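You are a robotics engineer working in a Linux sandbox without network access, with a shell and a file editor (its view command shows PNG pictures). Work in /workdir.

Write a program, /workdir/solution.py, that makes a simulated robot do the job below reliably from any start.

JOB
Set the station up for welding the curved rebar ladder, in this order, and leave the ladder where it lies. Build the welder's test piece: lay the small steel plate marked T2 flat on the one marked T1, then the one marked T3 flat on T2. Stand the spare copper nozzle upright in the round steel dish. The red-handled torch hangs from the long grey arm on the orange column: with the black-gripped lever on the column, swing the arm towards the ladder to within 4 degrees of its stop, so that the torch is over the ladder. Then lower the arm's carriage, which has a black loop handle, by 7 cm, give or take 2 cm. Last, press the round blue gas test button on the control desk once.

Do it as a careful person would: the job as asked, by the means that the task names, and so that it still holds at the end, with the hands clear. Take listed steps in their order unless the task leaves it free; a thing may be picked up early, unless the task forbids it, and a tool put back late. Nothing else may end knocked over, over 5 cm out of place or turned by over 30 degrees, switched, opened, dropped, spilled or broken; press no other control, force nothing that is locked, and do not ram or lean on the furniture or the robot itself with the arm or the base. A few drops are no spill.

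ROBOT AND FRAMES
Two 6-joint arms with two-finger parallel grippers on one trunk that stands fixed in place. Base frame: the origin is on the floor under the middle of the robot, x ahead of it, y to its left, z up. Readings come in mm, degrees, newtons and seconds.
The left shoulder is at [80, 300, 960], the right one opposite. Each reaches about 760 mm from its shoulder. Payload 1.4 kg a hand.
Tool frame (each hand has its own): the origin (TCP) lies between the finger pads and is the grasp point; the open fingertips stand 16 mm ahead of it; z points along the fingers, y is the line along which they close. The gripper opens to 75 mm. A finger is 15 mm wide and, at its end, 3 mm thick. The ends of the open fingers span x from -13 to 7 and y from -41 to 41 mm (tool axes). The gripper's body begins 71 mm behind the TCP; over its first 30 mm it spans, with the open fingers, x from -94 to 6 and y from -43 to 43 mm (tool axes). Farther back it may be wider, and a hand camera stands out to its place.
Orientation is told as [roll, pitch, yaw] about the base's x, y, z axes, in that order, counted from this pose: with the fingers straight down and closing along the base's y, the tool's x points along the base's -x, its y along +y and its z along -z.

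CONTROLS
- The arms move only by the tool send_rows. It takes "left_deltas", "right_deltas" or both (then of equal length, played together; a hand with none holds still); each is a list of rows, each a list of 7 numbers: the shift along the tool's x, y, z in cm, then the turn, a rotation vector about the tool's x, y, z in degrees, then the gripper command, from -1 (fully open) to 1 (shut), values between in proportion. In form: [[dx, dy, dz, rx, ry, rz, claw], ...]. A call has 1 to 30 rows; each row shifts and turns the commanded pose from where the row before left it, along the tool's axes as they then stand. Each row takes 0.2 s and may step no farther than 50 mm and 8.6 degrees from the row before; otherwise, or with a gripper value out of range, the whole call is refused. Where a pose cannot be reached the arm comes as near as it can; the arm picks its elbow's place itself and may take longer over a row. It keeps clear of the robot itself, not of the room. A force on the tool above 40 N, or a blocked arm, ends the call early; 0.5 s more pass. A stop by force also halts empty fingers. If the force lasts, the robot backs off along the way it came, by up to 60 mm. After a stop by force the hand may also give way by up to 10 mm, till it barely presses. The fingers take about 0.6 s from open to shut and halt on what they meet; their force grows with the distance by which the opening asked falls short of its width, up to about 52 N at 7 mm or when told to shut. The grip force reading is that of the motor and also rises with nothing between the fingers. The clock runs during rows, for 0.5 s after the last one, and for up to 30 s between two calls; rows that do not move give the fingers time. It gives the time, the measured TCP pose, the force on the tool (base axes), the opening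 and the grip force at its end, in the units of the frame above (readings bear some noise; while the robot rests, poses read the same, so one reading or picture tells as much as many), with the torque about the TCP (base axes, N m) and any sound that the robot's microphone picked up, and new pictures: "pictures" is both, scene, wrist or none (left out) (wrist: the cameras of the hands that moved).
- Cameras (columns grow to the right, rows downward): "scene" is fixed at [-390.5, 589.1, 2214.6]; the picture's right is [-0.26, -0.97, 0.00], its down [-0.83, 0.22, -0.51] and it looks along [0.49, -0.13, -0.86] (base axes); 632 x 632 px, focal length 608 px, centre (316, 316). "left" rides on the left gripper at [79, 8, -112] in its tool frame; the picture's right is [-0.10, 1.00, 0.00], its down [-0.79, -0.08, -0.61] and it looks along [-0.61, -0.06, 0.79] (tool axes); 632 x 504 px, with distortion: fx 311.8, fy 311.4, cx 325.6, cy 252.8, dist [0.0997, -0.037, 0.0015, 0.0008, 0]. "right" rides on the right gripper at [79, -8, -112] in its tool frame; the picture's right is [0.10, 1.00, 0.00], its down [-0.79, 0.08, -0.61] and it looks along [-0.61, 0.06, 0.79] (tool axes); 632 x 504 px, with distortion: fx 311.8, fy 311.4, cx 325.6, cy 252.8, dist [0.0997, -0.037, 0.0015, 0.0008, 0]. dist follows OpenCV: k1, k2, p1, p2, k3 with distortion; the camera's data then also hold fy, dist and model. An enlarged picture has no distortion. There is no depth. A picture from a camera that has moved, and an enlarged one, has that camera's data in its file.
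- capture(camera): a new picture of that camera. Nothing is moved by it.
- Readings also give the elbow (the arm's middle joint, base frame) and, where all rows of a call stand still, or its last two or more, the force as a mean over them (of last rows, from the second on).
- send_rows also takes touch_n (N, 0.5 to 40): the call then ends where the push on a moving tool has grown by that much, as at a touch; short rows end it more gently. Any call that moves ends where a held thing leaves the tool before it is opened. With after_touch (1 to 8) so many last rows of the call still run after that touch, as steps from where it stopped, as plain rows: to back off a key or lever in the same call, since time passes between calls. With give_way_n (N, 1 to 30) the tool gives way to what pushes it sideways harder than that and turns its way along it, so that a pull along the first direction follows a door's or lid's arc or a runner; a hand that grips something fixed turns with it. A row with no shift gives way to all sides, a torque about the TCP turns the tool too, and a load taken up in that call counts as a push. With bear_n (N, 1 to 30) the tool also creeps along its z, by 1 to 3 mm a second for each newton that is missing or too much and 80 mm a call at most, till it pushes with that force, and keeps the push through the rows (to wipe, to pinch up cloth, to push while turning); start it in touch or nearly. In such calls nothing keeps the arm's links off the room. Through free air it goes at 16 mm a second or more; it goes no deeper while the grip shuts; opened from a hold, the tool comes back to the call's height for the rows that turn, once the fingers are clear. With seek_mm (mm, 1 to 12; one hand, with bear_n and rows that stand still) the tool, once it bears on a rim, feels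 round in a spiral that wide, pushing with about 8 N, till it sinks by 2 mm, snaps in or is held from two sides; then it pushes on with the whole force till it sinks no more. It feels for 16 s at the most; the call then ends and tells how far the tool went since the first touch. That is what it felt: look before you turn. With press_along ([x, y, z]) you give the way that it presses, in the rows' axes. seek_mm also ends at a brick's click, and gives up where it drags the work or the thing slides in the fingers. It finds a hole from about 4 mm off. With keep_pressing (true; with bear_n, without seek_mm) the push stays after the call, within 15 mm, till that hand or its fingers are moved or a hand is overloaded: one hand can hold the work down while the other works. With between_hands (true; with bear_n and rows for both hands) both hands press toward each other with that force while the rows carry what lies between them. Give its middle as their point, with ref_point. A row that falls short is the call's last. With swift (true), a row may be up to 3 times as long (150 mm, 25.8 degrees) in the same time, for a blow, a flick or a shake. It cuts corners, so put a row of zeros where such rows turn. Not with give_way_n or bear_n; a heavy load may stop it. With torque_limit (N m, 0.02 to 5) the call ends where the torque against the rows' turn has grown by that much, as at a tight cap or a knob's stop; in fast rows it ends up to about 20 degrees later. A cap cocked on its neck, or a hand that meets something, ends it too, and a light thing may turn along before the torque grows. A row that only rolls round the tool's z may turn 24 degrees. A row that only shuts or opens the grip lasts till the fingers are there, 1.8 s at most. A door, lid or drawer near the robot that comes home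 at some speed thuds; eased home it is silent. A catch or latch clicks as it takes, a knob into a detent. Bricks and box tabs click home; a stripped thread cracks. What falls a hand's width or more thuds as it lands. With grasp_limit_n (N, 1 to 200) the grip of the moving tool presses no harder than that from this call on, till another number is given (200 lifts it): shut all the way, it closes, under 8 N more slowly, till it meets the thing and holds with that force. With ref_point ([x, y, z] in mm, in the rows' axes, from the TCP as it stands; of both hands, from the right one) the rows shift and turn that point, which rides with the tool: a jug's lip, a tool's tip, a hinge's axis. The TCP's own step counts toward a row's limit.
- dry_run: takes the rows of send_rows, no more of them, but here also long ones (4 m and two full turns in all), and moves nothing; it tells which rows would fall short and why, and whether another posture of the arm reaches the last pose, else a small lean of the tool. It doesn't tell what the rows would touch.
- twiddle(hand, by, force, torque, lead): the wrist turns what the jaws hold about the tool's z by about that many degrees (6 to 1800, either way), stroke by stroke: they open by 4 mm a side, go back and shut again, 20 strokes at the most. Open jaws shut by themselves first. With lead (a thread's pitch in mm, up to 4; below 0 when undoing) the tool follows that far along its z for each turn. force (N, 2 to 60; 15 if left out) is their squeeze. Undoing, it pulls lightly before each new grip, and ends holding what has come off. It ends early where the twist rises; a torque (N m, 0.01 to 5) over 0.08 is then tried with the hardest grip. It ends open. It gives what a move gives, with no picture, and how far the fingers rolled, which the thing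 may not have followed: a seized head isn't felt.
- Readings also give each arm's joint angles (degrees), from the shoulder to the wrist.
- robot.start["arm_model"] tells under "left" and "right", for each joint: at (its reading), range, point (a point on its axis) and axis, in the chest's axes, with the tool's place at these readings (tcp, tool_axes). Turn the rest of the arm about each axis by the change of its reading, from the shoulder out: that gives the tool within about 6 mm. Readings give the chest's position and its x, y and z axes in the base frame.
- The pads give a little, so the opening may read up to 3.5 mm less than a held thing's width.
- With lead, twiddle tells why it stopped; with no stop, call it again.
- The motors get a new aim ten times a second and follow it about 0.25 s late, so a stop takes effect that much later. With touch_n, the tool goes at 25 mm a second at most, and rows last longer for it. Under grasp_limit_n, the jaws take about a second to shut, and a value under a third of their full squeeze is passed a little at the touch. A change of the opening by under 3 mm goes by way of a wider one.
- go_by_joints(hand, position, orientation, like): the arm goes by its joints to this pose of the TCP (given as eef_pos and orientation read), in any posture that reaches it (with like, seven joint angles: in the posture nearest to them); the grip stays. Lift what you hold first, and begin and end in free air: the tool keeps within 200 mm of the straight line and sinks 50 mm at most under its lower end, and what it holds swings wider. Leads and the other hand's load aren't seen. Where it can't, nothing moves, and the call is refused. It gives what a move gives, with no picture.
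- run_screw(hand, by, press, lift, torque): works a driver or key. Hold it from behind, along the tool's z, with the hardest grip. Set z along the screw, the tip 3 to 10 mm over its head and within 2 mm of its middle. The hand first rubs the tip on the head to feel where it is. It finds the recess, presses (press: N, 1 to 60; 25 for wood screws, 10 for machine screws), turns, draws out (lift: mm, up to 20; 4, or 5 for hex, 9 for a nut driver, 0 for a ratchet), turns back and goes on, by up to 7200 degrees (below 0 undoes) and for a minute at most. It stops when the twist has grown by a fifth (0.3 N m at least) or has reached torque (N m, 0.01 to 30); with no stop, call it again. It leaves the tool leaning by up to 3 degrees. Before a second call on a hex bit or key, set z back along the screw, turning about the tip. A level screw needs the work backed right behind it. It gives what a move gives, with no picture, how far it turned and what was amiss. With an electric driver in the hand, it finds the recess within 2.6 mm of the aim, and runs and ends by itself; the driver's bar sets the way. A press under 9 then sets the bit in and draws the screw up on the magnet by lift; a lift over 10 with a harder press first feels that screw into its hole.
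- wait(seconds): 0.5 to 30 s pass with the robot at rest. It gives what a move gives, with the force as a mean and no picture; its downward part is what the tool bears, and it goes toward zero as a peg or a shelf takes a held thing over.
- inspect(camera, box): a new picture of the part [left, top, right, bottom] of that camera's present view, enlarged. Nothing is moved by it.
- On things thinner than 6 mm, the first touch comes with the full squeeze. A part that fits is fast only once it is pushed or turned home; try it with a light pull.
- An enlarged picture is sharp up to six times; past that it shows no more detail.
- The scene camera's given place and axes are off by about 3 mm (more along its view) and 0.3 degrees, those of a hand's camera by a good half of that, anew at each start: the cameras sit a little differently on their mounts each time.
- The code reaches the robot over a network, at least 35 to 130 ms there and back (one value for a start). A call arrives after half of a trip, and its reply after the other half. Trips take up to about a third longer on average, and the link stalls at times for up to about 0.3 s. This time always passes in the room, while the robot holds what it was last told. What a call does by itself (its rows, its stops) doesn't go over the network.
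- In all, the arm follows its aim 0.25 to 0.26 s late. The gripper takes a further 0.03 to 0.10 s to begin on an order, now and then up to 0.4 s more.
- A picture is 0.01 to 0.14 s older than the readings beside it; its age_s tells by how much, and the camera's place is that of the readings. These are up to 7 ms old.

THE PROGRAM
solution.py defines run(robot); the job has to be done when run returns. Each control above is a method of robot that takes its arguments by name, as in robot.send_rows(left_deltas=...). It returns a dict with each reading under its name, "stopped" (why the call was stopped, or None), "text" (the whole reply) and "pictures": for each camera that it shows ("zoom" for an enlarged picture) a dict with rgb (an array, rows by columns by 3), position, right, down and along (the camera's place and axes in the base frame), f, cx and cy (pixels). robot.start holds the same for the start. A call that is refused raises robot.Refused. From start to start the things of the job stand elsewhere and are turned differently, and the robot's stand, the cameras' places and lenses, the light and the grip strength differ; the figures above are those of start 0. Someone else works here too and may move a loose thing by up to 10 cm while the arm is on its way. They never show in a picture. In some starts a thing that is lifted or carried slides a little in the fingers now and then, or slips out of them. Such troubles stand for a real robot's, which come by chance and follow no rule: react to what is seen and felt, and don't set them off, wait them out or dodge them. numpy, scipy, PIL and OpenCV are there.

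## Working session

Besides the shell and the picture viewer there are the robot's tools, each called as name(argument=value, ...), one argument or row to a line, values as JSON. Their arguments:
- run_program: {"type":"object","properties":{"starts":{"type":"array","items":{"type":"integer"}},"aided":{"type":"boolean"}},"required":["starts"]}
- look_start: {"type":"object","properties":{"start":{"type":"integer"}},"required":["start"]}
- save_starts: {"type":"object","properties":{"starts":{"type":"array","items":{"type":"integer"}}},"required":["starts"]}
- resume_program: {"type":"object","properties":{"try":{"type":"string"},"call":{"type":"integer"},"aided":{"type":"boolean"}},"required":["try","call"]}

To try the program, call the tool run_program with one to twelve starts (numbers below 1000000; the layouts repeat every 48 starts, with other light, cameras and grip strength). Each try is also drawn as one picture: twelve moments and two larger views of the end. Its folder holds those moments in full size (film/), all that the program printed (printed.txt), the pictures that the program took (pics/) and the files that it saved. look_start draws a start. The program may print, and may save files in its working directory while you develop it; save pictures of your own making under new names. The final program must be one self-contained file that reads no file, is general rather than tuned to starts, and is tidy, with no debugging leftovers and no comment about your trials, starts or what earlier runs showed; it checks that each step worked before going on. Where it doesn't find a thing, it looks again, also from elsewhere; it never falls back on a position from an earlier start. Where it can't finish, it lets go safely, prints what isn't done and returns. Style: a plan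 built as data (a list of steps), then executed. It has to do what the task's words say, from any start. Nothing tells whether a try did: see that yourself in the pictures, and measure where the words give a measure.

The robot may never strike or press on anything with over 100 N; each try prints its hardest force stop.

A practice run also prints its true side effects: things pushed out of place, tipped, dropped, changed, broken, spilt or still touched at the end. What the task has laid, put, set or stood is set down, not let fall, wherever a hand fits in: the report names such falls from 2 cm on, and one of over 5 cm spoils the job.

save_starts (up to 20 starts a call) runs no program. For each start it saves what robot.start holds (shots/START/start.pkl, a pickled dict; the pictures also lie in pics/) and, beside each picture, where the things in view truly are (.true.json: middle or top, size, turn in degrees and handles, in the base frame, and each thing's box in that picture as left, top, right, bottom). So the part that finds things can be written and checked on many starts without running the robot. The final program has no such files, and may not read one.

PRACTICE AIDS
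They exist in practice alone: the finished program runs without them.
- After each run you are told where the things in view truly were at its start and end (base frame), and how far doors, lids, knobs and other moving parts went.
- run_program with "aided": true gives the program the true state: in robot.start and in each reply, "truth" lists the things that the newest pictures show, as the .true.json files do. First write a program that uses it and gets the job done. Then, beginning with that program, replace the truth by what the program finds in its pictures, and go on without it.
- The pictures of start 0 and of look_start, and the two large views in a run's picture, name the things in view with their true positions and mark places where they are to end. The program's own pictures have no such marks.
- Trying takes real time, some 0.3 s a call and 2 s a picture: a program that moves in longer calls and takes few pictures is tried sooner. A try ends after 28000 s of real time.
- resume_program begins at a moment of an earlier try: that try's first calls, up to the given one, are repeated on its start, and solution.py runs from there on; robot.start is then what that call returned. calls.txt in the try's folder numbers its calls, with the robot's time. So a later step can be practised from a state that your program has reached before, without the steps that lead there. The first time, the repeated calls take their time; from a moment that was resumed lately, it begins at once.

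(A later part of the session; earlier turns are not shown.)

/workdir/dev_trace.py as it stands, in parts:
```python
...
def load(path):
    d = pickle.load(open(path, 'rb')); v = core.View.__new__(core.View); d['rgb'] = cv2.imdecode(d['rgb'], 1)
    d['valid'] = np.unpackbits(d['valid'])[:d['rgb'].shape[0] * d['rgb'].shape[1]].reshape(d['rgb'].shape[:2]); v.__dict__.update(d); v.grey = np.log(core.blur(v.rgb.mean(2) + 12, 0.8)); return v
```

```bash
cd /workdir; cat src/h_handling.py src/i_controls.py src/j_plan.py
```

```text
# ---------------------------------------------------------------- picking and placing

DRAG_PRESS = 25.0


def home_in(cell, arm, view, name):
    """Fit a resting thing anew to a close view; False if it does not lie about where it did.

    Its height is known, and so is its place if the view could not be located: those offsets are the hand's.
    """
    pose, sag = cell.places[name], 1.5 if view.located else 3
    if name == 'dish':
        free, spans = motions(x=8, y=8), (9, 7, 6, 6)
    elif name == 'nozzle':
        free, spans = motions(5, 5, sag, yaw=0 if is_level(pose) else 4) @ np.kron(np.eye(2), pose[:3, :3]), (7, 4, 2, 1.2)
    else:
        free, spans = motions(5, 5, sag, *[0 if is_level(pose) else 3] * 2, 4), (7, 4, 2, 1.2)
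    fit = fit_outline(view, outline_for(name, pose), pose, free, spans)
    if fit.support < 0.52 or fit.shown < 0.25 or apart(fit.pose, pose) > 14:
        return False
    astray = (place_of(fit.pose) - place_of(pose)) * ((0, 0, 1) if view.located else 1)
    arm.correct(-astray)
    cell.places[name] = shift(*-astray) @ fit.pose
    return True


def pick(cell, name, move):
    """Close the hand on the thing and lift it."""
    arm, cell.places[name] = move.arm, cell.places[name] @ move.turned
    arm.set_opening(move.opening)
    cell.go(arm, arm.joints_for(hovering(name, cell.places[name] @ move.tool, False)))
    arm.settle(3)
    cell.unseen.add(name)
    if not home_in(cell, arm, cell.view(arm), name):
        raise Trouble(f'{name} is no longer where it was')
    tool = cell.places[name] @ move.tool
    if name in PLATES:
        arm.glide(shift(z=13) @ tool)
        arm.settle(0.8 if move.opening > PLATE[0] else 1.5)
    arm.glide(tool, pace=8)
    arm.settle(1.5)
    miss = to_vector(inverse(arm.true_pose()) @ tool) * (1, 0, 1, 0, 1, 0)
    cell.handled.add(name)
    arm.set_opening(0)
    width = 2 * NOZZLE_RADIUS if name == 'nozzle' else PLATE[int(move.opening < PLATE[0])]
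    if not width - 7 < arm.opening < width + 4:
        raise Trouble(f'the fingers did not get {name}')
    cell.load = Load(arm, name, from_vector(miss) @ inverse(move.tool), move.opening)
    cell.dropped.discard(name)
    arm.glide(shift(z=10) @ tool, hovering(name, tool, True), pace=8)
    arm.settle(4)
    check_hold(cell, arm.view())


def check_hold(cell, view):
    """See how the load sits in the fingers; between the pads it can only slide and pivot."""
    arm, name, held, _ = cell.load
    if arm.opening < 10:
        raise Trouble(f'{name} has slipped out of the fingers')
    tool = arm.true_pose()

    def outline(hand, view):
        samples = np.array((nozzle_outline if name == 'nozzle' else plate_outline)(hand @ held, view))
        return np.c_[apply(held, samples[:, :3]), samples[:, 3:6] @ held[:3, :3].T, samples[:, 6]]

    def fitted(sunk=0, pivoted=0):
        start = shift(z=-sunk) @ tool @ shift(z=10) @ turn('y', pivoted) @ shift(z=-10)
        return fit_outline(view, outline, start, motions(x=2.5, y=1, z=2.5, pitch=1.5), (5, 3, 2, 1.2))

    fit = fitted()
    if fit.support < 0.75:
        slid = best_of(map(fitted, *grid((0, 8, 16) if name == 'nozzle' else (0, 5), np.arange(-30, 31, 10))))
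        fit = slid if slid.support > fit.support + 0.15 else fit
    seen = inverse(tool) @ fit.pose @ held
    moved = to_vector(inverse(held) @ seen)
    if fit.support > 0.6 and (length(moved[:3]) > 4 or length(moved[3:]) > 5):
        cell.load = cell.load._replace(held=seen)


def carry(cell, goal):
    """Bring the load to hover over its goal; returns the view from there."""
    arm, name, held, _ = cell.load
    cell.go(arm, arm.joints_for(hovering(name, goal @ inverse(held), True)))
    arm.settle(3)
    view = cell.view(arm)
    check_hold(cell, view)
    return cell.beside_load(arm, view)


def set_down(cell, goal):
    """Lower the load until it rests, let go and draw back."""
    arm, name, held, opening = cell.load
    tool = goal @ inverse(held)
    arm.glide(shift(z=10) @ tool, pace=8)
    arm.settle(1.5)
    for depth in range(4, 30, 4):
        arm.glide(shift(z=-depth) @ tool, pace=4)
        if arm.true_pose()[2, 3] > tool[2, 3] - depth + 4:
            break
    arm.relax()
    cell.places[name], cell.load = goal, None
    arm.set_opening(opening)
    arm.glide(hovering(name, tool, False), pace=8)


def deliver(cell, base):
    """Set the load down on the base, wherever that is seen to be."""
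    arm = cell.load.arm
    for _ in range(4):
        view = carry(cell, best_goal(cell, *goals_on(cell, base)))
        if home_in(cell, arm, view, base):
            goal = best_goal(cell, *goals_on(cell, base))
            off = to_vector(inverse(goal) @ arm.true_pose() @ cell.load.held)
            if length(off[:2]) < 25 and length(off[3:]) < 25:
                return set_down(cell, goal)
        elif not cell.take_note([base], (view, place_of(cell.places[base]), 130)):
            break
    cell.unseen.add(base)
    raise Trouble(f'{base} is no longer where it was')


def put_aside(cell, spot=None):
    """Set the load down on this spot or on a free one nearby, upright if it can be."""
    arm, name, held, _ = cell.load
    if spot is None:
        attitudes = [np.eye(4)] + [LYING, LYING @ turn('z', 180)] * (name == 'nozzle')
        goals, flaws = zip(*(goals_aside(cell, name, arm.true_pose() @ held, attitude) for attitude in attitudes))
        spot = best_goal(cell, np.concatenate(goals), np.concatenate([flaws[0]] + [f + 100 for f in flaws[1:]]))
    carry(cell, spot)
    set_down(cell, spot if cell.load.held is held else best_goal(cell, spot[None], np.zeros(1)))


def drag(cell, name):
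    """Slide a plate to a free spot with the shut fingertips pressed on it."""
    cell.find(name, plan_drag(cell, name)[0])
    arm, tool, way = plan_drag(cell, name)
    cell.make_room_for(arm)
    arm.set_opening(0)
    cell.go(arm, arm.joints_for(shift(z=25) @ tool))
    arm.glide(shift(z=8) @ tool)
    arm.settle(2)
    cell.unseen.add(name)
    cell.places[name] = shift(*way) @ cell.places[name]
    arm.glide(shift(z=-DRAG_PRESS) @ tool, shift(*way - (0, 0, DRAG_PRESS)) @ tool, pace=6)
    arm.relax()
    arm.glide(shift(z=35) @ arm.true_pose())
    arm.set_opening(FULL_OPENING)


def put_on(cell, name, base):
    """Make one move that brings the thing onto the base, or nearer to it, and look at the outcome."""
    def plan():
        for above in cell.on_top_of(name)[-1:]:
            return above, None, plan_move(cell, above, *goals_aside(cell, above, cell.places[above]))
        move = plan_move(cell, name, *goals_on(cell, base))
        if move is None and not is_level(cell.places[name]):
            return name, None, plan_move(cell, name, *goals_aside(cell, name, cell.places[name]))
        return name, base, move

    def due():
        return not cell.rests_on(name, base) and all(is_on(cell, *pair) for pair in resting)

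    resting = [pair for pair in itertools.permutations(PLATES, 2) if pair[0] == base and is_on(cell, *pair)]
    for thing in (base, name):
        if thing not in cell.places or thing in cell.unseen:
            cell.find(thing)
    if not due():
        return
    thing, target, move = plan()
    if move:
        if target and move.spot is None:
            cell.find(target, move.arm)
        cell.find(thing, move.arm)
    else:
        cell.find(thing)
    if not due():
        return
    thing, target, move = plan()
    if move is None:
        if thing not in PLATES:
            raise Trouble(f'{thing} is out of reach')
        return drag(cell, thing)
    if not move.arm.calibrated:
        cell.find(thing, move.arm)
    cell.make_room_for(move.arm)
    pick(cell, thing, move)
    if target and move.spot is None:
        deliver(cell, target)
    else:
        put_aside(cell, move.spot)
    cell.find(thing, move.arm)


def is_on(cell, name, base):
    return name not in cell.unseen and cell.rests_on(name, base)


# ---------------------------------------------------------------- the lever, the carriage and the button

BAR_APPROACH, SWING_LEEWAY = 55.0, 3.0


def lever_frame(station, boom):
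    """The middle of the lever's grip, x along it."""
    return boom_frame(station, boom.swing, LEVER_Z) @ flat(0, -np.mean(LEVER_GRIP), 0, -90)


def handle_frame(station, boom):
    """The middle of the loop handle's bar, x along it."""
    return boom_frame(station, boom.swing, boom.handle_z) @ shift(y=-HANDLE_OUT)


def dark_bar(view, frames, half, radius):
    """For each frame: how clearly a dark bar lies along its x, from 0 to 1."""
    axis = apply(frames, line((-half, 0, 0), (half, 0, 0), 9))
    aside = np.cross(frames[:, None, :3, 0], axis - view.eye)
    aside /= length(aside)[..., None]
    image = np.log(balanced(view).max(2) + 0.1)
    left, inner_left, inner_right, right = (view.sample(image, axis + aside * radius * part)
                                            for part in (-1.45, -0.6, 0.6, 1.45))
    contrast = sum(np.tanh(step / 0.5) for step in (left - inner_left, right - inner_right)) / 2
    return (contrast * view.sees(axis) * (inner_left + inner_right < 2 * np.log(0.6))).mean(-1)


def peak_of(values, scores):
    """The value in the middle of the scores' peak, or None if there is no clear one."""
    best = scores.argmax()
    parts, _ = ndimage.label(scores > 0.8 * scores[best])
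    if scores[best] < 0.5 or parts.max() > 1:
        return None
    return np.average(values, weights=parts * (scores - 0.8 * scores[best]))


def read_swing(station, view):
    swings = np.arange(SWING_RANGE[0] - 6, SWING_RANGE[1] + 6, 0.25)
    return peak_of(swings, dark_bar(view, lever_frame(station, Boom(swings, 0)), 36, LEVER_RADIUS))


def read_handle(station, view, swing):
    heights = np.arange(HANDLE_RANGE[0] - 20, HANDLE_RANGE[1] + 20)
    return peak_of(heights, dark_bar(view, handle_frame(station, Boom(swing, heights)), 50, HANDLE_RADIUS))


def plan_bar_grip(cell, arm, name, frame_at, booms):
    """The best grip (tool in the bar's frame) for taking a bar through these states."""
    spin, tilt, flip, along = grid(range(0, 360, 15), range(-75, 76, 15), (0, 180), (-25, 0, 25))
    grips = shift(along) @ turn('x', spin) @ turn('y', tilt) @ turn('z', flip) @ shift(z=4)
    frames = np.array([frame_at(cell.station, boom) for boom in booms])
    slack = arm.slack(arm.joints_for(frames[:, None] @ grips)).min(0)
    keep = slack > 2
    if not keep.any():
        raise Trouble(f'the {name} is out of reach')
    grips, clear = grips[keep], 40
    for frame, boom in ((frames[0], booms[0]), (frames[-1], booms[-1])):
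        around = cell.surroundings(arm, alone=True, boom=boom)
        q = arm.joints_for(frame @ grips @ shift(z=[0, -25, -BAR_APPROACH])[:, None])
        clear = np.minimum(clear, around.clearance(q, FULL_OPENING, touching=[name]).min(0))
    pull = place_of(inverse(frames[0]) @ frames[1])
    by_friction = 1 - abs(grips[:, :3, 1] @ pull) / length(pull)
    cost = 10 * by_friction + abs(tilt[keep]) / 6 + abs(along[keep]) / 8 - clear - np.minimum(slack[keep], 12)
    if clear.max() < 8:
        raise Trouble(f'there is no room for the hand at the {name}')
    return grips[np.where(clear >= 8, cost, np.inf).argmin()]


def first_reading(read, views, what):
    for view in views:
        value = read(view)
        if value is not None:
            return value
    raise Trouble(f'{what} is nowhere to be seen')


def arm_for_controls(cell):
    """The arm on the column's side, with open fingers and freshly located on the desk."""
    arm = cell.arm_near(place_of(cell.station))
    arm.set_opening(FULL_OPENING)
    for point in apply(cell.station, DESK_TILES[::-1]):
        for _ in cell.views_of(arm, point, 30, 200):
            if arm.calibrated:
                break
    return arm


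def see_boom(cell, arm):
    """The torch arm's swing and height as the hand's camera sees them."""
    station = cell.station
    lever = place_of(lever_frame(station, cell.boom or Boom(np.mean(SWING_RANGE), 0)))
    swing = first_reading(lambda view: read_swing(station, view), cell.views_of(arm, lever, 30, 180), 'the lever')
    handle = place_of(handle_frame(station, Boom(swing, np.mean(HANDLE_RANGE))))
    height = first_reading(lambda view: read_handle(station, view, swing), cell.views_of(arm, handle, 100, 180), 'the handle')
    return Boom(swing, height)


def grip_bar(cell, arm, name, frame_at, booms, radius):
    """Close the hand on a bar that is to go through these states; returns the tool in the bar's frame."""
    grip = plan_bar_grip(cell, arm, name, frame_at, booms)
    tool = frame_at(cell.station, booms[0]) @ grip
    cell.go(arm, arm.joints_for(tool @ shift(z=-BAR_APPROACH)))
    arm.settle(4)
    arm.glide(tool)
    arm.settle(3)
    arm.set_opening(0)
    if abs(arm.opening - 2 * radius) > 7:
        raise Trouble(f'the fingers did not get the {name}')
    arm.relax()
    return grip


def leave_bar(arm):
    arm.relax()
    arm.set_opening(FULL_OPENING)
    arm.glide(arm.true_pose() @ shift(z=-BAR_APPROACH))


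def swing_boom(cell):
    """Lead the lever until it rests lightly against its stop."""
    arm, station = arm_for_controls(cell), cell.station
    start = cell.boom = see_boom(cell, arm)
    booms = [start._replace(swing=swing) for swing in np.linspace(start.swing, -8, 5)]
    grip = grip_bar(cell, arm, 'lever', lever_frame, booms, LEVER_RADIUS)
    cell.boom, aim, felt = None, start.swing, [start.swing] * 2
    while felt[-1] > SWING_LEEWAY or felt[-3 % len(felt)] - felt[-1] > 0.7 or felt[-1] - aim < 6:
        if felt[-1] - aim > 16:
            raise Trouble('the lever does not give way')
        aim -= 3 if felt[-1] > 6 else 1.5
        arm.glide(lever_frame(station, start._replace(swing=aim)) @ grip, pace=6)
        x, y, _ = place_of(inverse(boom_frame(station, 0)) @ arm.true_pose() @ inverse(grip))
        felt.append(np.degrees(np.arctan2(x, -y)))
    cell.boom = start._replace(swing=0.0)
    leave_bar(arm)
    seen = see_boom(cell, arm)
    cell.boom = seen._replace(swing=max((seen.swing + felt[-1]) / 2, 0))
    cell.handle_start = cell.handle_start or seen.handle_z


def is_swung(cell):
    return cell.handle_start is not None and cell.boom is not None and cell.boom.swing < SWING_LEEWAY


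def lower_carriage(cell, drop):
    """Pull the carriage by its handle until it has come down by `drop`."""
    arm, station, start = cell.arm_near(place_of(cell.station)), cell.station, cell.boom
    if cell.handle_unseen:
        start = cell.boom = start._replace(handle_z=see_boom(cell, arm).handle_z)
    way = cell.handle_start - drop - start.handle_z
    booms = [start._replace(handle_z=start.handle_z + part) for part in np.linspace(0, way + 40 * np.sign(way), 5)]
    grip = grip_bar(cell, arm, 'handle', handle_frame, booms, HANDLE_RADIUS)
    top, aim, gone, cell.handle_unseen = arm.true_pose()[2, 3], 0, 0, True
    while (way - gone) * np.sign(way) > 0:
        if abs(aim - gone) > 150:
            raise Trouble('the carriage does not give way')
        aim += np.sign(way) * (15 if abs(way - gone) > 25 else 8)
        arm.glide(handle_frame(station, start._replace(handle_z=start.handle_z + aim)) @ grip, pace=6)
        gone = arm.true_pose()[2, 3] - top
        cell.boom = start._replace(handle_z=start.handle_z + gone)
    leave_bar(arm)
    cell.boom = start._replace(handle_z=(cell.boom.handle_z + see_boom(cell, arm).handle_z) / 2)
    cell.handle_unseen = False


def is_lowered(cell, drop):
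    return is_swung(cell) and not cell.handle_unseen and abs(cell.handle_start - drop - cell.boom.handle_z) < 12


def find_button(view, near):
    """The middle of the round blue button's top, if the view shows one near this place."""
    points = patch_of_table(near, 50, BUTTON_Z - 4, 1)
    parts, count = ndimage.label(view.sample(colour_maps(view)['blue'], points) > 0.4)
    for part in range(1, count + 1):
        blob = points[parts == part]
        middle = blob.mean(0)
        if 350 < len(blob) < 1300 and length(blob - middle).max() < 25 and length(middle - near) < 30:
            return np.r_[middle[:2], BUTTON_Z]
    return None


def press_button(cell):
    """Push the button down with shut fingers until it clicks, and let it rise."""
    near = apply(cell.station, [GAS_BUTTON])[0]
    arm = cell.arm_near(near)
    top = first_reading(lambda view: find_button(view, near), cell.views_of(arm, near, 30, 90), 'the blue button')
    arm.set_opening(0)
    aims = pointing_at(arm, top, (0, 10, 20, 30, 40))
    tools = aims.pose @ inverse(SHUT_TIP)
    q = arm.joints_for(shift(z=[0, 50])[:, None] @ tools)
    clear, slack = cell.surroundings(arm).clearance(q).min(0), arm.slack(q).min(0)
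    tool = tools[np.argmax(np.minimum(clear, 12) * 3 + np.minimum(slack, 15) - aims.lean / 4 - abs(aims.yaw) / 20)]
    cell.go(arm, arm.joints_for(shift(z=40) @ tool))
    arm.glide(shift(z=15) @ tool)
    arm.settle(1.5)
    for depth in range(-6, 40, 3):
        arm.glide(shift(z=-depth) @ tool, pace=3)
        if arm.clicked:
            cell.pressed = True
            arm.glide(shift(z=-depth - 7) @ tool, pace=3)
        if cell.pressed or arm.true_pose()[2, 3] > tool[2, 3] - depth + 25:
            break
    arm.glide(shift(z=50) @ tool)


def is_pressed(cell):
    return cell.pressed


# ---------------------------------------------------------------- the job

Step = namedtuple('Step', 'words act holds arguments')
PLAN = [
    Step('lay plate T2 on T1', put_on, is_on, ('T2', 'T1')),
    Step('lay plate T3 on T2', put_on, is_on, ('T3', 'T2')),
    Step('stand the nozzle in the dish', put_on, is_on, ('nozzle', 'dish')),
    Step('swing the torch arm to its stop', swing_boom, is_swung, ()),
    Step('lower the carriage', lower_carriage, is_lowered, (70,)),
    Step('press the gas test button', press_button, is_pressed, ()),
]
ATTEMPTS = 8


def draw_back(cell, arm):
    """Take the hand out the way it came in, and upwards where there is room; it lets go of what it touches."""
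    arm.relax()
    if arm.opening > 10:
        arm.set_opening(max(arm.opening + 20, 60))
    back = arm.true_pose() @ shift(z=-BAR_APPROACH)
    ways = np.stack(np.broadcast_arrays(shift(z=[5, 20, 30, 0]) @ arm.true_pose(), shift(z=[50, 50, 25, 0]) @ back), 1)
    clear = cell.surroundings(arm, without=cell.unseen).clearance(arm.joints_for(ways))
    if clear.min(1).max() > -20:
        arm.glide(*ways[np.minimum(clear, (5, 25)).sum(1).argmax()])
    arm.set_opening(FULL_OPENING)


def let_down(cell):
    """Set the load down just as it hangs."""
    arm, name, held, _ = cell.load
    pose = arm.true_pose() @ held
    lowest = apply(arm.true_pose(), cell.load_points(arm))[:, 2].min()
    set_down(cell, shift(z=cell.floor_under(name, pose) - lowest) @ pose)
    cell.dropped.add(name)


def recover(cell):
    """Set down what is still held and bring the hands into free air."""
    for way_out in (put_aside, put_aside, let_down):
        if cell.load and cell.load.arm.opening > 10:
            with contextlib.suppress(Trouble):
                way_out(cell)
    if cell.load:
        arm, name, held, _ = cell.load
        pose = arm.true_pose() @ held
        cell.places[name], cell.load = flat(*place_of(pose)[:2], cell.floor_under(name, pose), yaw_of(pose)), None
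        cell.dropped.add(name)
    for arm in cell.arms:
        if arm not in cell.parked:
            draw_back(cell, arm)


def open_steps(cell):
    return [step for step in PLAN if not step.holds(cell, *step.arguments)]


def execute(cell):
    """Work at the first step that does not hold until all hold or one has had its attempts."""
    attempts, troubled = dict.fromkeys(PLAN, 0), False
    while open_steps(cell) and attempts[open_steps(cell)[0]] < ATTEMPTS:
        step = open_steps(cell)[0]
        attempts[step] += 1
        try:
            if troubled:
                recover(cell)
            step.act(cell, *step.arguments)
            troubled = False
        except (Trouble, cell.robot.Refused) as trouble:
            print(f'{step.words}: {trouble}')
            troubled = True
    if troubled:
        recover(cell)


def run(robot):
    cell = Cell(robot)
    try:
        cell.find_station()
        cell.survey()
        execute(cell)
        for arm in cell.arms:
            cell.park(arm)
    except (Trouble, robot.Refused) as trouble:
        print(trouble)
    for step in open_steps(cell):
        print('not done:', step.words)
```

```bash
cd /workdir; cat lg.sh sg.sh e5.py dev_trace.py sv.py mk.sh build.sh; ./lg.sh 023_start12 200 | head -150
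```

```text
#!/bin/bash
# lg.sh run [from-pattern]: compact log
sed -e 's/ *\(left\|right\) joints allow.*\]//' -e 's/ stop=None//' $1/log.txt | grep -v 'inspect {\|enlarged(\|capture {\|-> \[\]  *$' | cut -c1-${2:-230}
#!/bin/bash
./lg.sh $1 ${2:-190} | grep -v "park(\|view(\|locate(.*True\|^#\|glide(.*None\|settle(.*None\|{$\|^ *} .* -> None"
import traceback
def run(robot):
    robot = dev_trace.attach(robot, dev_trace.NAMES)
    try:
        core.run(robot)
    except Exception as e:
        robot.say(traceback.format_exc()); print('CRASH', repr(e), traceback.extract_tb(e.__traceback__)[-1][1:3])
    finally:
        dev_trace.dump(robot)
"""Wraps functions of core so that a try leaves a trace and its views."""
import core, pickle, time, functools, traceback, os, cv2
import numpy as np
from devlog import Log
def brief(x):
    if isinstance(x, core.Arm): return x.side
    if isinstance(x, core.View): return f'view{getattr(x,"no","")}'
    if isinstance(x, (core.Cell, core.Surface)): return ''
    if isinstance(x, core.Move): return f'Move({x.cost:.0f} {x.arm.side} open={x.opening} lean={np.degrees(np.arccos(-x.tool[2,2])):.0f} at={core.place_of(x.tool@core.FINGERTIP).round().tolist()} spot={brief(x.spot)})'
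    if isinstance(x, core.Load): return f'Load({x.name} {brief(core.to_vector(x.held))})'
    if isinstance(x, core.Fit): return f'Fit({brief(x.pose)} sup={x.support:.2f} shown={x.shown:.2f})'
    if isinstance(x, np.ndarray):
        if x.shape == (4, 4):
            tilt = np.degrees(np.arccos(np.clip(x[2, 2], -1, 1)))
            return '<%.1f %.1f %.1f y%.0f t%.1f>' % (*x[:3, 3], core.yaw_of(x), tilt)
        return str(x.round(1).tolist()).replace(' ', '') if x.size < 8 else f'arr{x.shape}'
    if isinstance(x, (list, tuple, set)): return '[' + ' '.join(brief(y) for y in list(x)[:8]) + ']'
    if isinstance(x, float): return f'{x:.2f}'
    if callable(x): return getattr(x, '__name__', 'f')
    return str(x)
def attach(robot, names):
    robot = Log(robot); depth = [0]; os.makedirs('views', exist_ok=True); robot.views = []
    def wrap(owner, name):
        fn = getattr(owner, name, None)
        if fn is None: return
        @functools.wraps(fn)
        def w(*a, **k):
            head = ' ' * depth[0] + f"{name}({' '.join(brief(x) for x in a)} {' '.join(f'{p}={brief(v)}' for p, v in k.items())})"
            n, t = robot.n, time.process_time(); big = name in BIG
            if big: robot.say(head + ' {')
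            depth[0] += 1
            try: r = fn(*a, **k)
            except Exception as e:
                robot.say(head, 'RAISED', repr(e)); raise
            finally: depth[0] -= 1
            if isinstance(r, core.View) and not hasattr(r, 'no'):
                r.no = robot.n; robot.views.append((r, robot.last.get('truth')))
            extra = ''
            if name == 'settle': extra = brief(core.to_vector(core.inverse(a[0].aimed_pose()) @ a[0].true_pose())) + f' calls={robot.n - n}'
            if name == 'glide': extra = 'off' + brief(core.place_of(a[0].true_pose()) - core.place_of(a[0].aimed_pose()))
            if name == 'check_hold': extra = brief(a[0].load)
            if name == 'take_note': extra = ' '.join(f'{k}{brief(a[0].places[k])}' for k in r)
            dt = time.process_time() - t
            robot.say((' ' * depth[0] + '} ' + name) if big else head, '->', brief(r), extra, f'[{dt:.0f}s]' if dt > 2 else '')
            return r
        setattr(owner, name, w)
    for n in names:
        o, _, f = n.rpartition('.')
        wrap(getattr(core, o) if o else core, f)
    core.PLAN[:] = [s._replace(act=getattr(core, s.act.__name__)) for s in core.PLAN]
    robot.joints = []; send = core.Arm.send
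    def send2(arm, aims, pace, rest=0):
        try: send(arm, aims, pace, rest)
        finally: robot.joints.append((robot.n, arm.side, arm.led.copy(), arm.aim.copy(), arm.joints.copy(), arm.opening, arm.grip, len(aims), pace))
    core.Arm.send = send2
    fo = core.fit_outline
    def fit_outline(view, outline, pose, free, spans):
        r = fo(view, outline, pose, free, spans)
        if len(spans) >= 4: robot.say(' ' * depth[0], 'fit', brief(view), brief(pose), '->', brief(r), 'moved', brief(core.to_vector(core.inverse(pose) @ r.pose))); view.fits = getattr(view, 'fits', []) + [(np.array(outline(r.pose, view)), pose, r.pose)]
        return r
    core.fit_outline = fit_outline
    return robot
BIG = {'put_on', 'deliver', 'put_aside', 'see_boom', 'grip_bar', 'pick', 'carry', 'set_down', 'find', 'survey', 'drag', 'swing_boom', 'lower_carriage', 'press_button', 'stack', 'stand_nozzle', 'recover', 'work_bar', 'right_nozzle'}
NAMES = list(BIG - {'find', 'survey'}) + ['Cell.find', 'Cell.survey', 'Cell.take_note', 'Cell.enlarged', 'Cell.park', 'Cell.view', 'Arm.view', 'Arm.settle', 'Arm.glide', 'Surface.locate', 'plan_move', 'best_goal', 'check_hold', 'read_swing', 'read_handle', 'find_button', 'plan_drag', 'home_in', 'let_down']
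def dump(robot, cell=None):
    pickle.dump(robot.joints, open('joints.pkl', 'wb'))
    for v, truth in robot.views:
        ok, png = cv2.imencode('.png', v.rgb); d = dict(v.__dict__); d['rgb'] = png; d['valid'] = np.packbits(v.valid); d['truth'] = truth; d.pop('grey', None)
        pickle.dump(d, open(f'views/{v.no}.pkl', 'wb'))
def load(path):
    d = pickle.load(open(path, 'rb')); v = core.View.__new__(core.View); d['rgb'] = cv2.imdecode(d['rgb'], 1)
    d['valid'] = np.unpackbits(d['valid'])[:d['rgb'].shape[0] * d['rgb'].shape[1]].reshape(d['rgb'].shape[:2]); v.__dict__.update(d); v.grey = np.log(core.blur(v.rgb.mean(2) + 12, 0.8)); return v
"""sv.py run n1 n2 ...: montage of saved views with their fits drawn."""
import sys, cv2, numpy as np, core, dev_trace
run = sys.argv[1]; ims = []
for n in sys.argv[2:]:
    v = dev_trace.load(f'{run}/views/{n}.pkl'); im = v.rgb.copy()
    edge = cv2.morphologyEx(v.valid, cv2.MORPH_GRADIENT, np.ones((2, 2))) > 0; im[edge] = (0, 120, 255)
    for samples, before, after in getattr(v, 'fits', []):
        for pose, c in ((before, (255, 255, 0)), (after, (255, 0, 0))):
            for p in v.project(core.apply(pose, samples[:, :3])):
                if 0 <= p[0] < im.shape[1] - 1 and 0 <= p[1] < im.shape[0] - 1: im[int(round(p[1])), int(round(p[0]))] = c
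    im = cv2.resize(im, (632, 504)) if im.shape[:2] != (504, 632) else im
    cv2.putText(im, n, (5, 20), 0, 0.7, (255, 255, 0), 2); ims.append(im)
while len(ims) % 2: ims.append(np.zeros_like(ims[0]))
cv2.imwrite('v/m.png', np.vstack([np.hstack(ims[i:i + 2]) for i in range(0, len(ims), 2)])[..., ::-1])
#!/bin/bash
# mk.sh file: development build
cd /workdir; cat src/[a-y]_*.py > core.py; cat dev_head.py "$@" > solution.py; python3 -c "import core"; python3 lint.py core.py; python3 lint.py solution.py
#!/bin/bash
# build.sh [extra files]: concatenates the parts
cd /workdir; cat src/[a-y]_*.py > core.py; cat core.py "$@" > solution.pysed: can't read 023_start12/log.txt: No such file or directory
```

```bash
cd /workdir; ./sg.sh runs/023_start12 200 > /tmp/l12.txt; wc /tmp/l12.txt; grep -n "put_on\|RAISED" /tmp/l12.txt | head -40; cat runs/023_start12/printed.txt | head -30
```

```text
  166  1884 13925 /tmp/l12.txt
33:  best_goal( arr(180, 4, 4) arr(180,) ) RAISED Trouble('T2 cannot be set down as it is held')
34: deliver( T1 ) RAISED Trouble('T2 cannot be set down as it is held')
35:put_on( T2 T1 ) RAISED Trouble('T2 cannot be set down as it is held')
96: find( nozzle ) RAISED Trouble('nozzle is nowhere to be seen')
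97:put_on( nozzle dish ) RAISED Trouble('nozzle is nowhere to be seen')
98: find( nozzle ) RAISED Trouble('nozzle is nowhere to be seen')
99:put_on( nozzle dish ) RAISED Trouble('nozzle is nowhere to be seen')
105: find( nozzle right ) RAISED Trouble('nozzle is nowhere to be seen')
106:put_on( nozzle dish ) RAISED Trouble('nozzle is nowhere to be seen')
107: find( nozzle ) RAISED Trouble('nozzle is nowhere to be seen')
108:put_on( nozzle dish ) RAISED Trouble('nozzle is nowhere to be seen')
109: find( nozzle ) RAISED Trouble('nozzle is nowhere to be seen')
110:put_on( nozzle dish ) RAISED Trouble('nozzle is nowhere to be seen')
116: find( nozzle right ) RAISED Trouble('nozzle is nowhere to be seen')
117:put_on( nozzle dish ) RAISED Trouble('nozzle is nowhere to be seen')
118: find( nozzle ) RAISED Trouble('nozzle is nowhere to be seen')
119:put_on( nozzle dish ) RAISED Trouble('nozzle is nowhere to be seen')
lay plate T2 on T1: T2 cannot be set down as it is held
stand the nozzle in the dish: nozzle is nowhere to be seen
stand the nozzle in the dish: nozzle is nowhere to be seen
stand the nozzle in the dish: nozzle is nowhere to be seen
stand the nozzle in the dish: nozzle is nowhere to be seen
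stand the nozzle in the dish: nozzle is nowhere to be seen
stand the nozzle in the dish: nozzle is nowhere to be seen
stand the nozzle in the dish: nozzle is nowhere to be seen
```

```bash
cd /workdir; sed -n 1,130p /tmp/l12.txt
```

```text
 take_note( [T1 T2 T3 nozzle dish] [view5 [437.5,-374.9,900.0] 150] [view6 [436.1,-145.0,900.0] 150] [view7 [434.8,85.0,900.0] 150] [view8 [433.4,315.0,900.0] 150] [view9 [432.0,545.0,900.0] 150] [vie
} survey -> [T1 dish T3 T2]  [6s]
 plan_move( T2 arr(180, 4, 4) arr(180,) ) -> Move(5 left open=66.0 lean=48 at=[3.0, 0.0, 1.0] spot=None)  [2s]
  take_note( [T1] [view18 [639.2,40.5,900.0] 150] ) -> [T1] T1<639.4 40.5 900.0 y173 t0.0> 
 } find -> left  
  take_note( [T2] [view20 [543.7,128.0,900.0] 150] ) -> [T2] T2<543.5 127.7 900.0 y131 t0.0> 
 } find -> left  
 plan_move( T2 arr(180, 4, 4) arr(180,) ) -> Move(5 left open=66.0 lean=48 at=[3.0, 0.0, 1.0] spot=None)  [2s]
    fit view24 <543.5 127.7 900.0 y-49 t0.0> -> Fit(<544.8 126.7 899.1 y-49 t0.0> sup=1.00 shown=1.00) moved [1.6,0.3,-0.9,0.0,0.0,0.1]
  home_in( left view24 T2 ) -> True  
    fit view31 <538.0 134.9 946.7 y131 t132.5> -> Fit(<538.0 134.9 949.5 y131 t131.4> sup=0.87 shown=0.46) moved [-2.1,0.0,-1.9,-0.0,-1.1,-0.0]
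  check_hold( view31 ) -> None Load(T2 [11.1,0.0,15.4,-0.0,-131.9,-0.0]) 
  best_goal( arr(180, 4, 4) arr(180,) ) -> <639.4 40.5 910.0 y-7 t0.0>  
     fit view34 <632.8 43.4 958.0 y173 t131.7> -> Fit(<632.6 43.3 960.3 y173 t131.5> sup=0.74 shown=0.46) moved [-1.6,-0.1,-1.7,0.0,-0.2,0.0]
     fit view34 <630.5 43.7 953.4 y172 t101.7> -> Fit(<630.2 43.4 948.9 y172 t102.6> sup=0.29 shown=0.71) moved [4.4,-0.3,0.6,-0.0,0.9,0.0]
     fit view34 <631.0 43.6 955.0 y172 t111.7> -> Fit(<631.7 43.8 955.9 y172 t113.2> sup=0.34 shown=0.63) moved [-1.1,0.3,0.3,0.0,1.5,-0.0]
     fit view34 <631.8 43.5 956.6 y172 t121.7> -> Fit(<630.7 44.6 953.5 y172 t121.4> sup=0.37 shown=0.68) moved [3.2,0.9,0.6,0.0,-0.3,-0.0]
     fit view34 <632.8 43.4 958.0 y173 t131.7> -> Fit(<632.6 43.3 960.3 y173 t131.5> sup=0.74 shown=0.46) moved [-1.6,-0.1,-1.7,0.0,-0.2,0.0]
     fit view34 <634.1 43.2 959.2 y173 t141.7> -> Fit(<633.0 43.0 953.9 y173 t143.6> sup=0.83 shown=0.47) moved [4.1,-0.4,3.5,0.0,2.0,-0.0]
     fit view34 <635.5 43.0 960.1 y173 t151.7> -> Fit(<634.8 43.3 959.6 y173 t152.6> sup=0.74 shown=0.31) moved [0.9,0.2,0.1,0.0,0.9,0.0]
     fit view34 <637.1 42.8 960.8 y173 t161.7> -> Fit(<640.2 42.6 962.3 y173 t158.6> sup=0.97 shown=0.33) moved [-3.4,0.1,-0.4,0.0,-3.1,0.0]
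     fit view34 <630.5 43.7 948.4 y172 t101.7> -> Fit(<632.0 43.8 948.1 y172 t101.8> sup=0.30 shown=0.73) moved [-0.0,0.3,1.5,-0.0,0.1,0.0]
     fit view34 <631.0 43.6 950.0 y172 t111.7> -> Fit(<630.2 42.8 947.6 y172 t112.6> sup=0.31 shown=0.74) moved [2.5,-0.9,0.2,0.0,0.9,-0.0]
     fit view34 <631.8 43.5 951.6 y172 t121.7> -> Fit(<631.4 44.2 953.5 y172 t121.5> sup=0.32 shown=0.66) moved [-1.4,0.7,-1.4,0.0,-0.2,-0.0]
     fit view34 <632.8 43.4 953.0 y173 t131.7> -> Fit(<633.4 43.3 955.8 y173 t130.9> sup=0.45 shown=0.57) moved [-2.5,-0.0,-1.4,0.0,-0.8,0.0]
     fit view34 <634.1 43.2 954.2 y173 t141.7> -> Fit(<633.2 43.0 953.8 y173 t143.6> sup=0.84 shown=0.49) moved [0.9,-0.3,-0.2,-0.0,2.0,-0.0]
     fit view34 <635.5 43.0 955.1 y173 t151.7> -> Fit(<635.9 43.2 959.0 y173 t152.0> sup=0.61 shown=0.31) moved [-2.2,0.2,-3.2,0.0,0.3,0.0]
     fit view34 <637.1 42.8 955.8 y173 t161.7> -> Fit(<633.7 43.0 951.9 y173 t164.2> sup=0.41 shown=0.48) moved [4.4,-0.3,2.6,0.0,2.5,0.0]
   check_hold( view34 ) -> None Load(T2 [8.7,0.1,11.4,0.0,-104.9,-0.0]) 
  } carry -> view34  
    fit view34 <639.4 40.5 900.0 y173 t0.0> -> Fit(<641.0 40.1 899.2 y173 t0.0> sup=0.94 shown=1.00) moved [-1.6,0.2,-0.8,0.0,0.0,0.4]
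  home_in( left view34 T1 ) -> True  
  best_goal( arr(180, 4, 4) arr(180,) ) RAISED Trouble('T2 cannot be set down as it is held')
 deliver( T1 ) RAISED Trouble('T2 cannot be set down as it is held')
put_on( T2 T1 ) RAISED Trouble('T2 cannot be set down as it is held')
  best_goal( arr(480, 4, 4) arr(480,) ) -> <380.8 84.7 900.0 y-30 t0.0>  
    locate( left view37 ) -> False  
    locate( left view37 ) -> False  
     fit view37 <367.5 92.6 936.9 y149 t105.3> -> Fit(<367.2 92.2 935.9 y149 t104.2> sup=0.54 shown=0.33) moved [1.0,-0.5,0.2,0.0,-1.0,-0.0]
     fit view37 <367.5 92.6 931.8 y-30 t75.3> -> Fit(<367.0 92.5 930.9 y-30 t77.9> sup=0.55 shown=0.46) moved [0.8,-0.4,-0.7,-0.0,2.7,-0.0]
     fit view37 <367.3 92.8 933.5 y-29 t85.3> -> Fit(<366.6 93.2 936.6 y-29 t85.5> sup=0.67 shown=0.32) moved [-3.2,-0.0,-0.6,-0.0,0.3,0.0]
     fit view37 <367.3 92.8 935.2 y149 t95.3> -> Fit(<368.5 91.6 931.6 y149 t98.0> sup=0.67 shown=0.34) moved [3.4,-0.4,2.0,-0.0,2.7,0.0]
     fit view37 <367.5 92.6 936.9 y149 t105.3> -> Fit(<367.2 92.2 935.9 y149 t104.2> sup=0.54 shown=0.33) moved [1.0,-0.5,0.2,0.0,-1.0,-0.0]
     fit view37 <368.1 92.3 938.6 y149 t115.3> -> Fit(<366.8 92.7 942.8 y149 t113.7> sup=0.46 shown=0.33) moved [-3.3,-0.3,-2.9,0.0,-1.5,-0.0]
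     fit view37 <368.8 91.9 940.1 y150 t125.3> -> Fit(<368.6 92.0 943.8 y150 t123.6> sup=0.11 shown=0.35) moved [-2.8,0.0,-2.4,0.0,-1.7,0.0]
     fit view37 <369.8 91.3 941.4 y150 t135.3> -> Fit(<369.7 91.6 942.4 y150 t135.3> sup=0.06 shown=0.41) moved [-0.6,0.2,-0.8,0.0,0.1,0.0]
     fit view37 <367.5 92.6 926.8 y-30 t75.3> -> Fit(<366.7 93.2 928.4 y-30 t75.2> sup=0.30 shown=0.55) moved [-1.8,0.0,-0.6,0.0,-0.0,-0.0]
     fit view37 <367.3 92.8 928.5 y-29 t85.3> -> Fit(<368.2 92.4 925.4 y127 t90.2> sup=0.60 shown=0.49) moved [3.2,0.1,0.7,-0.0,5.0,0.0]
     fit view37 <367.3 92.8 930.2 y149 t95.3> -> Fit(<367.6 92.6 929.6 y149 t96.0> sup=0.63 shown=0.35) moved [0.6,0.0,0.5,-0.0,0.7,0.0]
     fit view37 <367.5 92.6 931.9 y149 t105.3> -> Fit(<369.1 91.5 930.1 y149 t102.8> sup=0.34 shown=0.35) moved [1.3,-0.2,2.3,0.0,-2.4,0.0]
     fit view37 <368.1 92.3 933.6 y149 t115.3> -> Fit(<367.4 92.7 937.2 y149 t114.2> sup=0.10 shown=0.34) moved [-3.0,-0.0,-2.3,0.0,-1.0,0.0]
     fit view37 <368.8 91.9 935.1 y150 t125.3> -> Fit(<368.5 91.8 934.9 y150 t125.4> sup=0.06 shown=0.44) moved [0.3,-0.2,-0.1,0.0,0.2,0.0]
     fit view37 <369.8 91.3 936.4 y150 t135.3> -> Fit(<369.2 91.6 937.4 y150 t135.3> sup=0.07 shown=0.45) moved [-0.2,-0.0,-1.2,0.0,0.1,-0.0]
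   check_hold( view37 ) -> None Load(T2 [8.7,0.1,11.4,0.0,-104.9,-0.0]) 
  } carry -> view37  
  take_note( [T2] [view55 [380.8,84.7,900.0] 150] ) -> [T2] T2<388.5 81.5 900.0 y150 t0.0> 
 } find -> left  
 plan_move( T2 arr(180, 4, 4) arr(180,) ) -> Move(4 left open=66.0 lean=48 at=[3.0, 0.0, 1.0] spot=None)  [2s]
  take_note( [T1] [view57 [641.0,40.1,900.0] 150] ) -> [T1] T1<639.6 40.6 900.0 y173 t0.0> 
 } find -> left  
  take_note( [T2] [view59 [388.5,81.5,900.0] 150] ) -> [T2] T2<388.4 81.7 900.0 y150 t0.0> 
 } find -> left  
 plan_move( T2 arr(180, 4, 4) arr(180,) ) -> Move(4 left open=66.0 lean=48 at=[3.0, 0.0, 1.0] spot=None)  [2s]
    fit view64 <388.4 81.7 900.0 y-30 t0.0> -> Fit(<390.1 80.2 899.0 y-30 t0.0> sup=1.00 shown=1.00) moved [2.2,-0.4,-1.0,0.0,0.0,0.1]
  home_in( left view64 T2 ) -> True  
    fit view74 <381.2 86.0 945.3 y151 t132.5> -> Fit(<380.8 86.1 945.7 y151 t132.6> sup=1.00 shown=0.46) moved [0.0,-0.1,-0.6,0.0,0.1,0.0]
  check_hold( view74 ) -> None Load(T2 [9.8,0.0,15.0,-0.0,-132.1,-0.0]) 
  best_goal( arr(180, 4, 4) arr(180,) ) -> <639.6 40.6 910.0 y-7 t0.0>  
     fit view76 <627.3 39.5 955.7 y172 t132.5> -> Fit(<626.0 39.6 953.0 y172 t129.4> sup=0.86 shown=0.58) moved [2.9,-0.1,0.9,0.0,-3.2,0.0]
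   check_hold( view76 ) -> None Load(T2 [9.8,0.0,15.0,-0.0,-132.1,-0.0]) 
  } carry -> view76  
    fit view76 <639.6 40.6 900.0 y173 t0.0> -> Fit(<641.2 40.3 899.2 y173 t0.0> sup=0.93 shown=0.85) moved [-1.7,0.1,-0.8,0.0,0.0,0.6]
  home_in( left view76 T1 ) -> True  
  best_goal( arr(180, 4, 4) arr(180,) ) -> <641.2 40.3 910.0 y-7 t0.0>  
  take_note( [T2] [view89 [641.2,40.3,910.0] 150] ) -> [T2] T2<639.6 41.8 910.0 y173 t0.0> 
 } find -> left  
 plan_move( T3 arr(180, 4, 4) arr(180,) ) -> Move(4 left open=66.0 lean=48 at=[3.0, 0.0, 1.0] spot=None)  [2s]
  take_note( [T2] [view91 [639.6,41.8,910.0] 150] ) -> [T2] T2<639.3 41.7 910.0 y173 t0.0> 
 } find -> left  
  take_note( [T3] [view93 [473.5,-62.5,900.0] 150] ) -> [T3] T3<473.4 -62.2 900.0 y134 t0.0> 
 } find -> left  
 plan_move( T3 arr(180, 4, 4) arr(180,) ) -> Move(4 left open=66.0 lean=48 at=[3.0, 0.0, 1.0] spot=None)  [2s]
    fit view98 <473.4 -62.2 900.0 y-46 t0.0> -> Fit(<475.0 -64.1 898.9 y-45 t0.0> sup=1.00 shown=1.00) moved [2.4,-0.2,-1.1,0.0,0.0,0.2]
  home_in( left view98 T3 ) -> True  
    fit view112 <466.3 -57.1 946.6 y135 t132.4> -> Fit(<465.1 -56.0 948.1 y135 t133.0> sup=0.91 shown=0.43) moved [0.0,-0.1,-2.2,-0.0,0.6,-0.0]
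  check_hold( view112 ) -> None Load(T3 [9.0,0.0,14.5,-0.0,-132.1,-0.0]) 
  best_goal( arr(180, 4, 4) arr(180,) ) -> <639.3 41.7 920.0 y-7 t0.0>  
     fit view115 <629.1 42.5 964.9 y173 t132.6> -> Fit(<627.8 42.5 966.3 y173 t133.0> sup=0.95 shown=0.43) moved [-0.2,-0.1,-1.9,0.0,0.5,-0.0]
   check_hold( view115 ) -> None Load(T3 [9.0,0.0,14.5,-0.0,-132.1,-0.0]) 
  } carry -> view115  
    fit view115 <639.3 41.7 910.0 y173 t0.0> -> Fit(<640.0 41.0 909.3 y174 t0.0> sup=0.93 shown=1.00) moved [-0.8,0.5,-0.7,0.0,0.0,0.3]
  home_in( left view115 T2 ) -> True  
  best_goal( arr(180, 4, 4) arr(180,) ) -> <640.0 41.0 920.0 y-6 t0.0>  
  take_note( [T3] [view130 [640.0,41.0,920.0] 150] ) -> [T3] T3<640.4 40.1 920.0 y174 t0.0> 
 } find -> left  
 find( nozzle ) RAISED Trouble('nozzle is nowhere to be seen')
put_on( nozzle dish ) RAISED Trouble('nozzle is nowhere to be seen')
 find( nozzle ) RAISED Trouble('nozzle is nowhere to be seen')
put_on( nozzle dish ) RAISED Trouble('nozzle is nowhere to be seen')
  take_note( [nozzle] [view303 [687.5,-373.4,900.0] 150] ) -> [nozzle] nozzle<670.4 -473.3 900.0 y0 t0.0> 
 } find -> right  [14s]
 plan_move( nozzle arr(612, 4, 4) arr(612,) ) -> Move(2 right open=60 lean=48 at=[4.0, 0.0, 27.0] spot=None)  
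  take_note( [dish] [view305 [674.5,-336.7,900.0] 150] ) -> [dish] dish<672.8 -337.6 900.0 y0 t0.0> 
 } find -> right  
 find( nozzle right ) RAISED Trouble('nozzle is nowhere to be seen')
put_on( nozzle dish ) RAISED Trouble('nozzle is nowhere to be seen')
 find( nozzle ) RAISED Trouble('nozzle is nowhere to be seen')
put_on( nozzle dish ) RAISED Trouble('nozzle is nowhere to be seen')
 find( nozzle ) RAISED Trouble('nozzle is nowhere to be seen')
put_on( nozzle dish ) RAISED Trouble('nozzle is nowhere to be seen')
  take_note( [nozzle] [view535 [687.5,-373.4,900.0] 150] ) -> [nozzle] nozzle<672.0 -472.3 900.0 y0 t0.0> 
 } find -> right  [12s]
 plan_move( nozzle arr(612, 4, 4) arr(612,) ) -> Move(2 right open=60 lean=48 at=[4.0, 0.0, 27.0] spot=None)  
  take_note( [dish] [view537 [672.8,-337.6,900.0] 150] ) -> [dish] dish<672.7 -337.2 900.0 y0 t0.0> 
 } find -> right  
 find( nozzle right ) RAISED Trouble('nozzle is nowhere to be seen')
put_on( nozzle dish ) RAISED Trouble('nozzle is nowhere to be seen')
 find( nozzle ) RAISED Trouble('nozzle is nowhere to be seen')
put_on( nozzle dish ) RAISED Trouble('nozzle is nowhere to be seen')
  take_note( [nozzle] [view708 [687.5,-373.4,900.0] 150] ) -> [nozzle] nozzle<679.2 -473.4 900.0 y0 t0.0> 
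 } find -> right  [12s]
 plan_move( nozzle arr(612, 4, 4) arr(612,) ) -> Move(3 right open=60 lean=55 at=[5.0, 0.0, 27.0] spot=None)  
  take_note( [dish] [view710 [672.7,-337.2,900.0] 150] ) -> [dish] dish<672.9 -337.1 900.0 y0 t0.0> 
 } find -> right  
   take_note( [nozzle] [view716 [437.5,-374.9,900.0] 150] [view717 [436.1,-145.0,900.0] 150] [view718 [434.8,85.0,900.0] 150] [view719 [433.4,315.0,900.0] 150] [view720 [432.0,545.0,900.0] 150] [view7
  } survey -> [nozzle]  
  take_note( [nozzle] [view754 [687.5,-373.4,900.0] 150] ) -> [nozzle] nozzle<672.0 -472.4 900.0 y0 t0.0> 
 } find -> right  [13s]
 plan_move( nozzle arr(612, 4, 4) arr(612,) ) -> Move(2 right open=60 lean=48 at=[4.0, 0.0, 27.0] spot=None)  
    fit view758 <672.0 -472.4 900.0 y-20 t0.0> -> Fit(<675.7 -472.3 901.1 y-20 t0.0> sup=0.82 shown=1.00) moved [3.5,1.4,1.1,0.0,0.0,-0.0]
```

```bash
cd /workdir; ./lg.sh runs/023_start12 200 | grep -n "" | awk -F: '/put_on\( nozzle/ && !s {s=$1} s && $1<s+90' | cut -c1-200
```

```text
337:put_on( nozzle dish ) {
338: find( nozzle ) {
339:  survey( [nozzle] ) {
340:#131 t=208.6 left rows=28 pos=[310.5, 511.6, 1079.0] F=[3.1, 1.9, 3.9] w=66.4 g=0.1
341:   park( left ) -> None  
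342:   park( right ) -> None  
343:  park( left ) -> None  
344:#142 t=213.6 right rows=12 pos=[375.6, -362.2, 1036.4] F=[2.4, -1.1, 1.8] w=75.0 g=0.1
345:   view(right ) -> view143  
346:   locate( right view143 ) -> True  
347:  view( right ) -> view143  
348:#144 t=220.2 right rows=24 pos=[343.5, -425.7, 1045.6] F=[-2.9, 2.9, -2.4] w=75.0 g=0.1
349:   view(right ) -> view145  
350:   locate( right view145 ) -> True  
351:  view( right ) -> view145  
352:  park( left ) -> None  
353:#146 t=226.3 right rows=23 pos=[373.8, -174.4, 1034.6] F=[-1.9, -1.5, -1.8] w=75.0 g=0.1
354:   view(right ) -> view147  
355:   locate( right view147 ) -> True  
356:  view( right ) -> view147  
357:#148 t=232.4 right rows=23 pos=[386.5, -239.7, 1048.3] F=[1.8, 0.6, 0.4] w=75.0 g=0.1
358:   view(right ) -> view149  
359:   locate( right view149 ) -> True  
360:  view( right ) -> view149  
361:#150 t=238.6 right rows=24 pos=[306.1, -505.7, 1071.7] F=[-1.4, 1.7, -1.9] w=75.0 g=0.1
362:  park( right ) -> None  
363:#151 t=245.2 left rows=29 pos=[386.9, 108.9, 1051.2] F=[-6.1, 4.8, -4.4] w=66.4 g=0.1
364:   view(left ) -> view152  
365:   locate( left view152 ) -> True  
366:  view( left ) -> view152  
367:#153 t=251.3 left rows=22 pos=[336.9, 55.9, 1064.3] F=[3.9, -4.1, 3.2] w=66.4 g=0.0
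368:   view(left ) -> view154  
369:   locate( left view154 ) -> True  
370:  view( left ) -> view154  
371:  park( right ) -> None  
372:#155 t=257.4 left rows=22 pos=[378.0, 310.0, 1049.6] F=[0.5, -1.7, 1.2] w=66.4 g=0.0
373:   view(left ) -> view156  
374:   locate( left view156 ) -> True  
375:  view( left ) -> view156  
376:#157 t=263.9 left rows=24 pos=[363.6, 239.9, 1057.2] F=[-0.2, 0.5, -0.5] w=66.4 g=0.1
377:   view(left ) -> view158  
378:   locate( left view158 ) -> True  
379:  view( left ) -> view158  
380:  park( right ) -> None  
381:#159 t=270.3 left rows=24 pos=[382.7, 510.6, 1048.5] F=[-0.6, -0.1, -1.2] w=66.4 g=0.1
382:   view(left ) -> view160  
383:   locate( left view160 ) -> True  
384:  view( left ) -> view160  
385:#161 t=276.3 left rows=22 pos=[408.3, 443.7, 1060.6] F=[0.8, 1.3, -1.7] w=66.4 g=0.1
386:   view(left ) -> view162  
387:   locate( left view162 ) -> True  
388:  view( left ) -> view162  
389:#163 t=281.8 left rows=21 pos=[309.5, 510.1, 1078.4] F=[2.7, 1.9, 3.3] w=66.4 g=0.0
390:  park( left ) -> None  
391:#164 t=287.7 right rows=26 pos=[596.2, -370.4, 1020.5] F=[-0.1, -0.5, 0.0] w=75.0 g=0.2
392:   view(right ) -> view165  
393:   locate( right view165 ) -> True  
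394:  view( right ) -> view165  
395:#166 t=292.2 right rows=16 pos=[558.7, -407.1, 1021.5] F=[5.5, -1.6, 1.3] w=75.0 g=0.0
396:   view(right ) -> view167  
397:   locate( right view167 ) -> True  
398:  view( right ) -> view167  
399:  park( left ) -> None  
400:#168 t=296.9 right rows=16 pos=[601.3, -169.7, 1026.0] F=[-2.2, -1.0, -0.2] w=75.0 g=0.0
401:   view(right ) -> view169  
402:   locate( right view169 ) -> True  
403:  view( right ) -> view169  
404:#170 t=302.2 right rows=20 pos=[609.7, -250.6, 1022.6] F=[3.4, 0.1, 0.5] w=75.0 g=0.1
405:   view(right ) -> view171  
406:   locate( right view171 ) -> True  
407:  view( right ) -> view171  
408:#172 t=309.5 right rows=30 pos=[418.3, -470.2, 1054.3] F=[5.9, -3.1, 3.4] w=75.0 g=0.0
409:#173 t=313.2 right rows=16 pos=[306.3, -506.1, 1067.8] F=[2.8, -1.8, 1.6] w=75.0 g=0.0
410:  park( right ) -> None  
411:#174 t=319.3 left rows=26 pos=[613.5, 102.0, 1052.6] F=[7.2, -2.0, 2.9] w=66.4 g=0.0
412:   view(left ) -> view175  
413:   locate( left view175 ) -> True  
414:  view( left ) -> view175  
415:#176 t=326.8 left rows=30 pos=[562.3, 73.6, 1029.2] F=[7.9, -3.4, 3.5] w=66.4 g=0.0
416:#177 t=333.5 left rows=30 pos=[562.5, 34.2, 1038.5] F=[5.4, -3.3, 1.8] w=66.4 g=0.1
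417:#178 t=335.8 left rows=9 pos=[569.1, 31.3, 1049.6] F=[8.5, -7.1, 4.5] w=66.4 g=0.1
418:   view(left ) -> view179  
419:   locate( left view179 ) -> True  
420:  view( left ) -> view179  
421:  park( right ) -> None  
422:#180 t=343.2 left rows=30 pos=[568.9, 142.7, 1024.2] F=[-4.2, 1.4, -3.8] w=66.4 g=0.1
423:#181 t=349.8 left rows=30 pos=[592.3, 272.6, 1035.8] F=[11.1, -2.3, 4.0] w=66.4 g=0.1
424:#182 t=352.1 left rows=9 pos=[605.3, 307.1, 1045.1] F=[7.5, -0.9, 4.0] w=66.4 g=0.1
425:   view(left ) -> view183  
426:   locate( left view183 ) -> True  
```

```bash
cd /workdir; python3 sv.py runs/023_start12 165 167 303 758 34 37; python3 - <<'E'
import dev_trace, core
for n in (34,37):
    v=dev_trace.load(f'runs/023_start12/views/{n}.pkl')
    for t in v.truth or []:
        if 'T2' in str(t): print(n,t)
E
```

```text
(no output)
```

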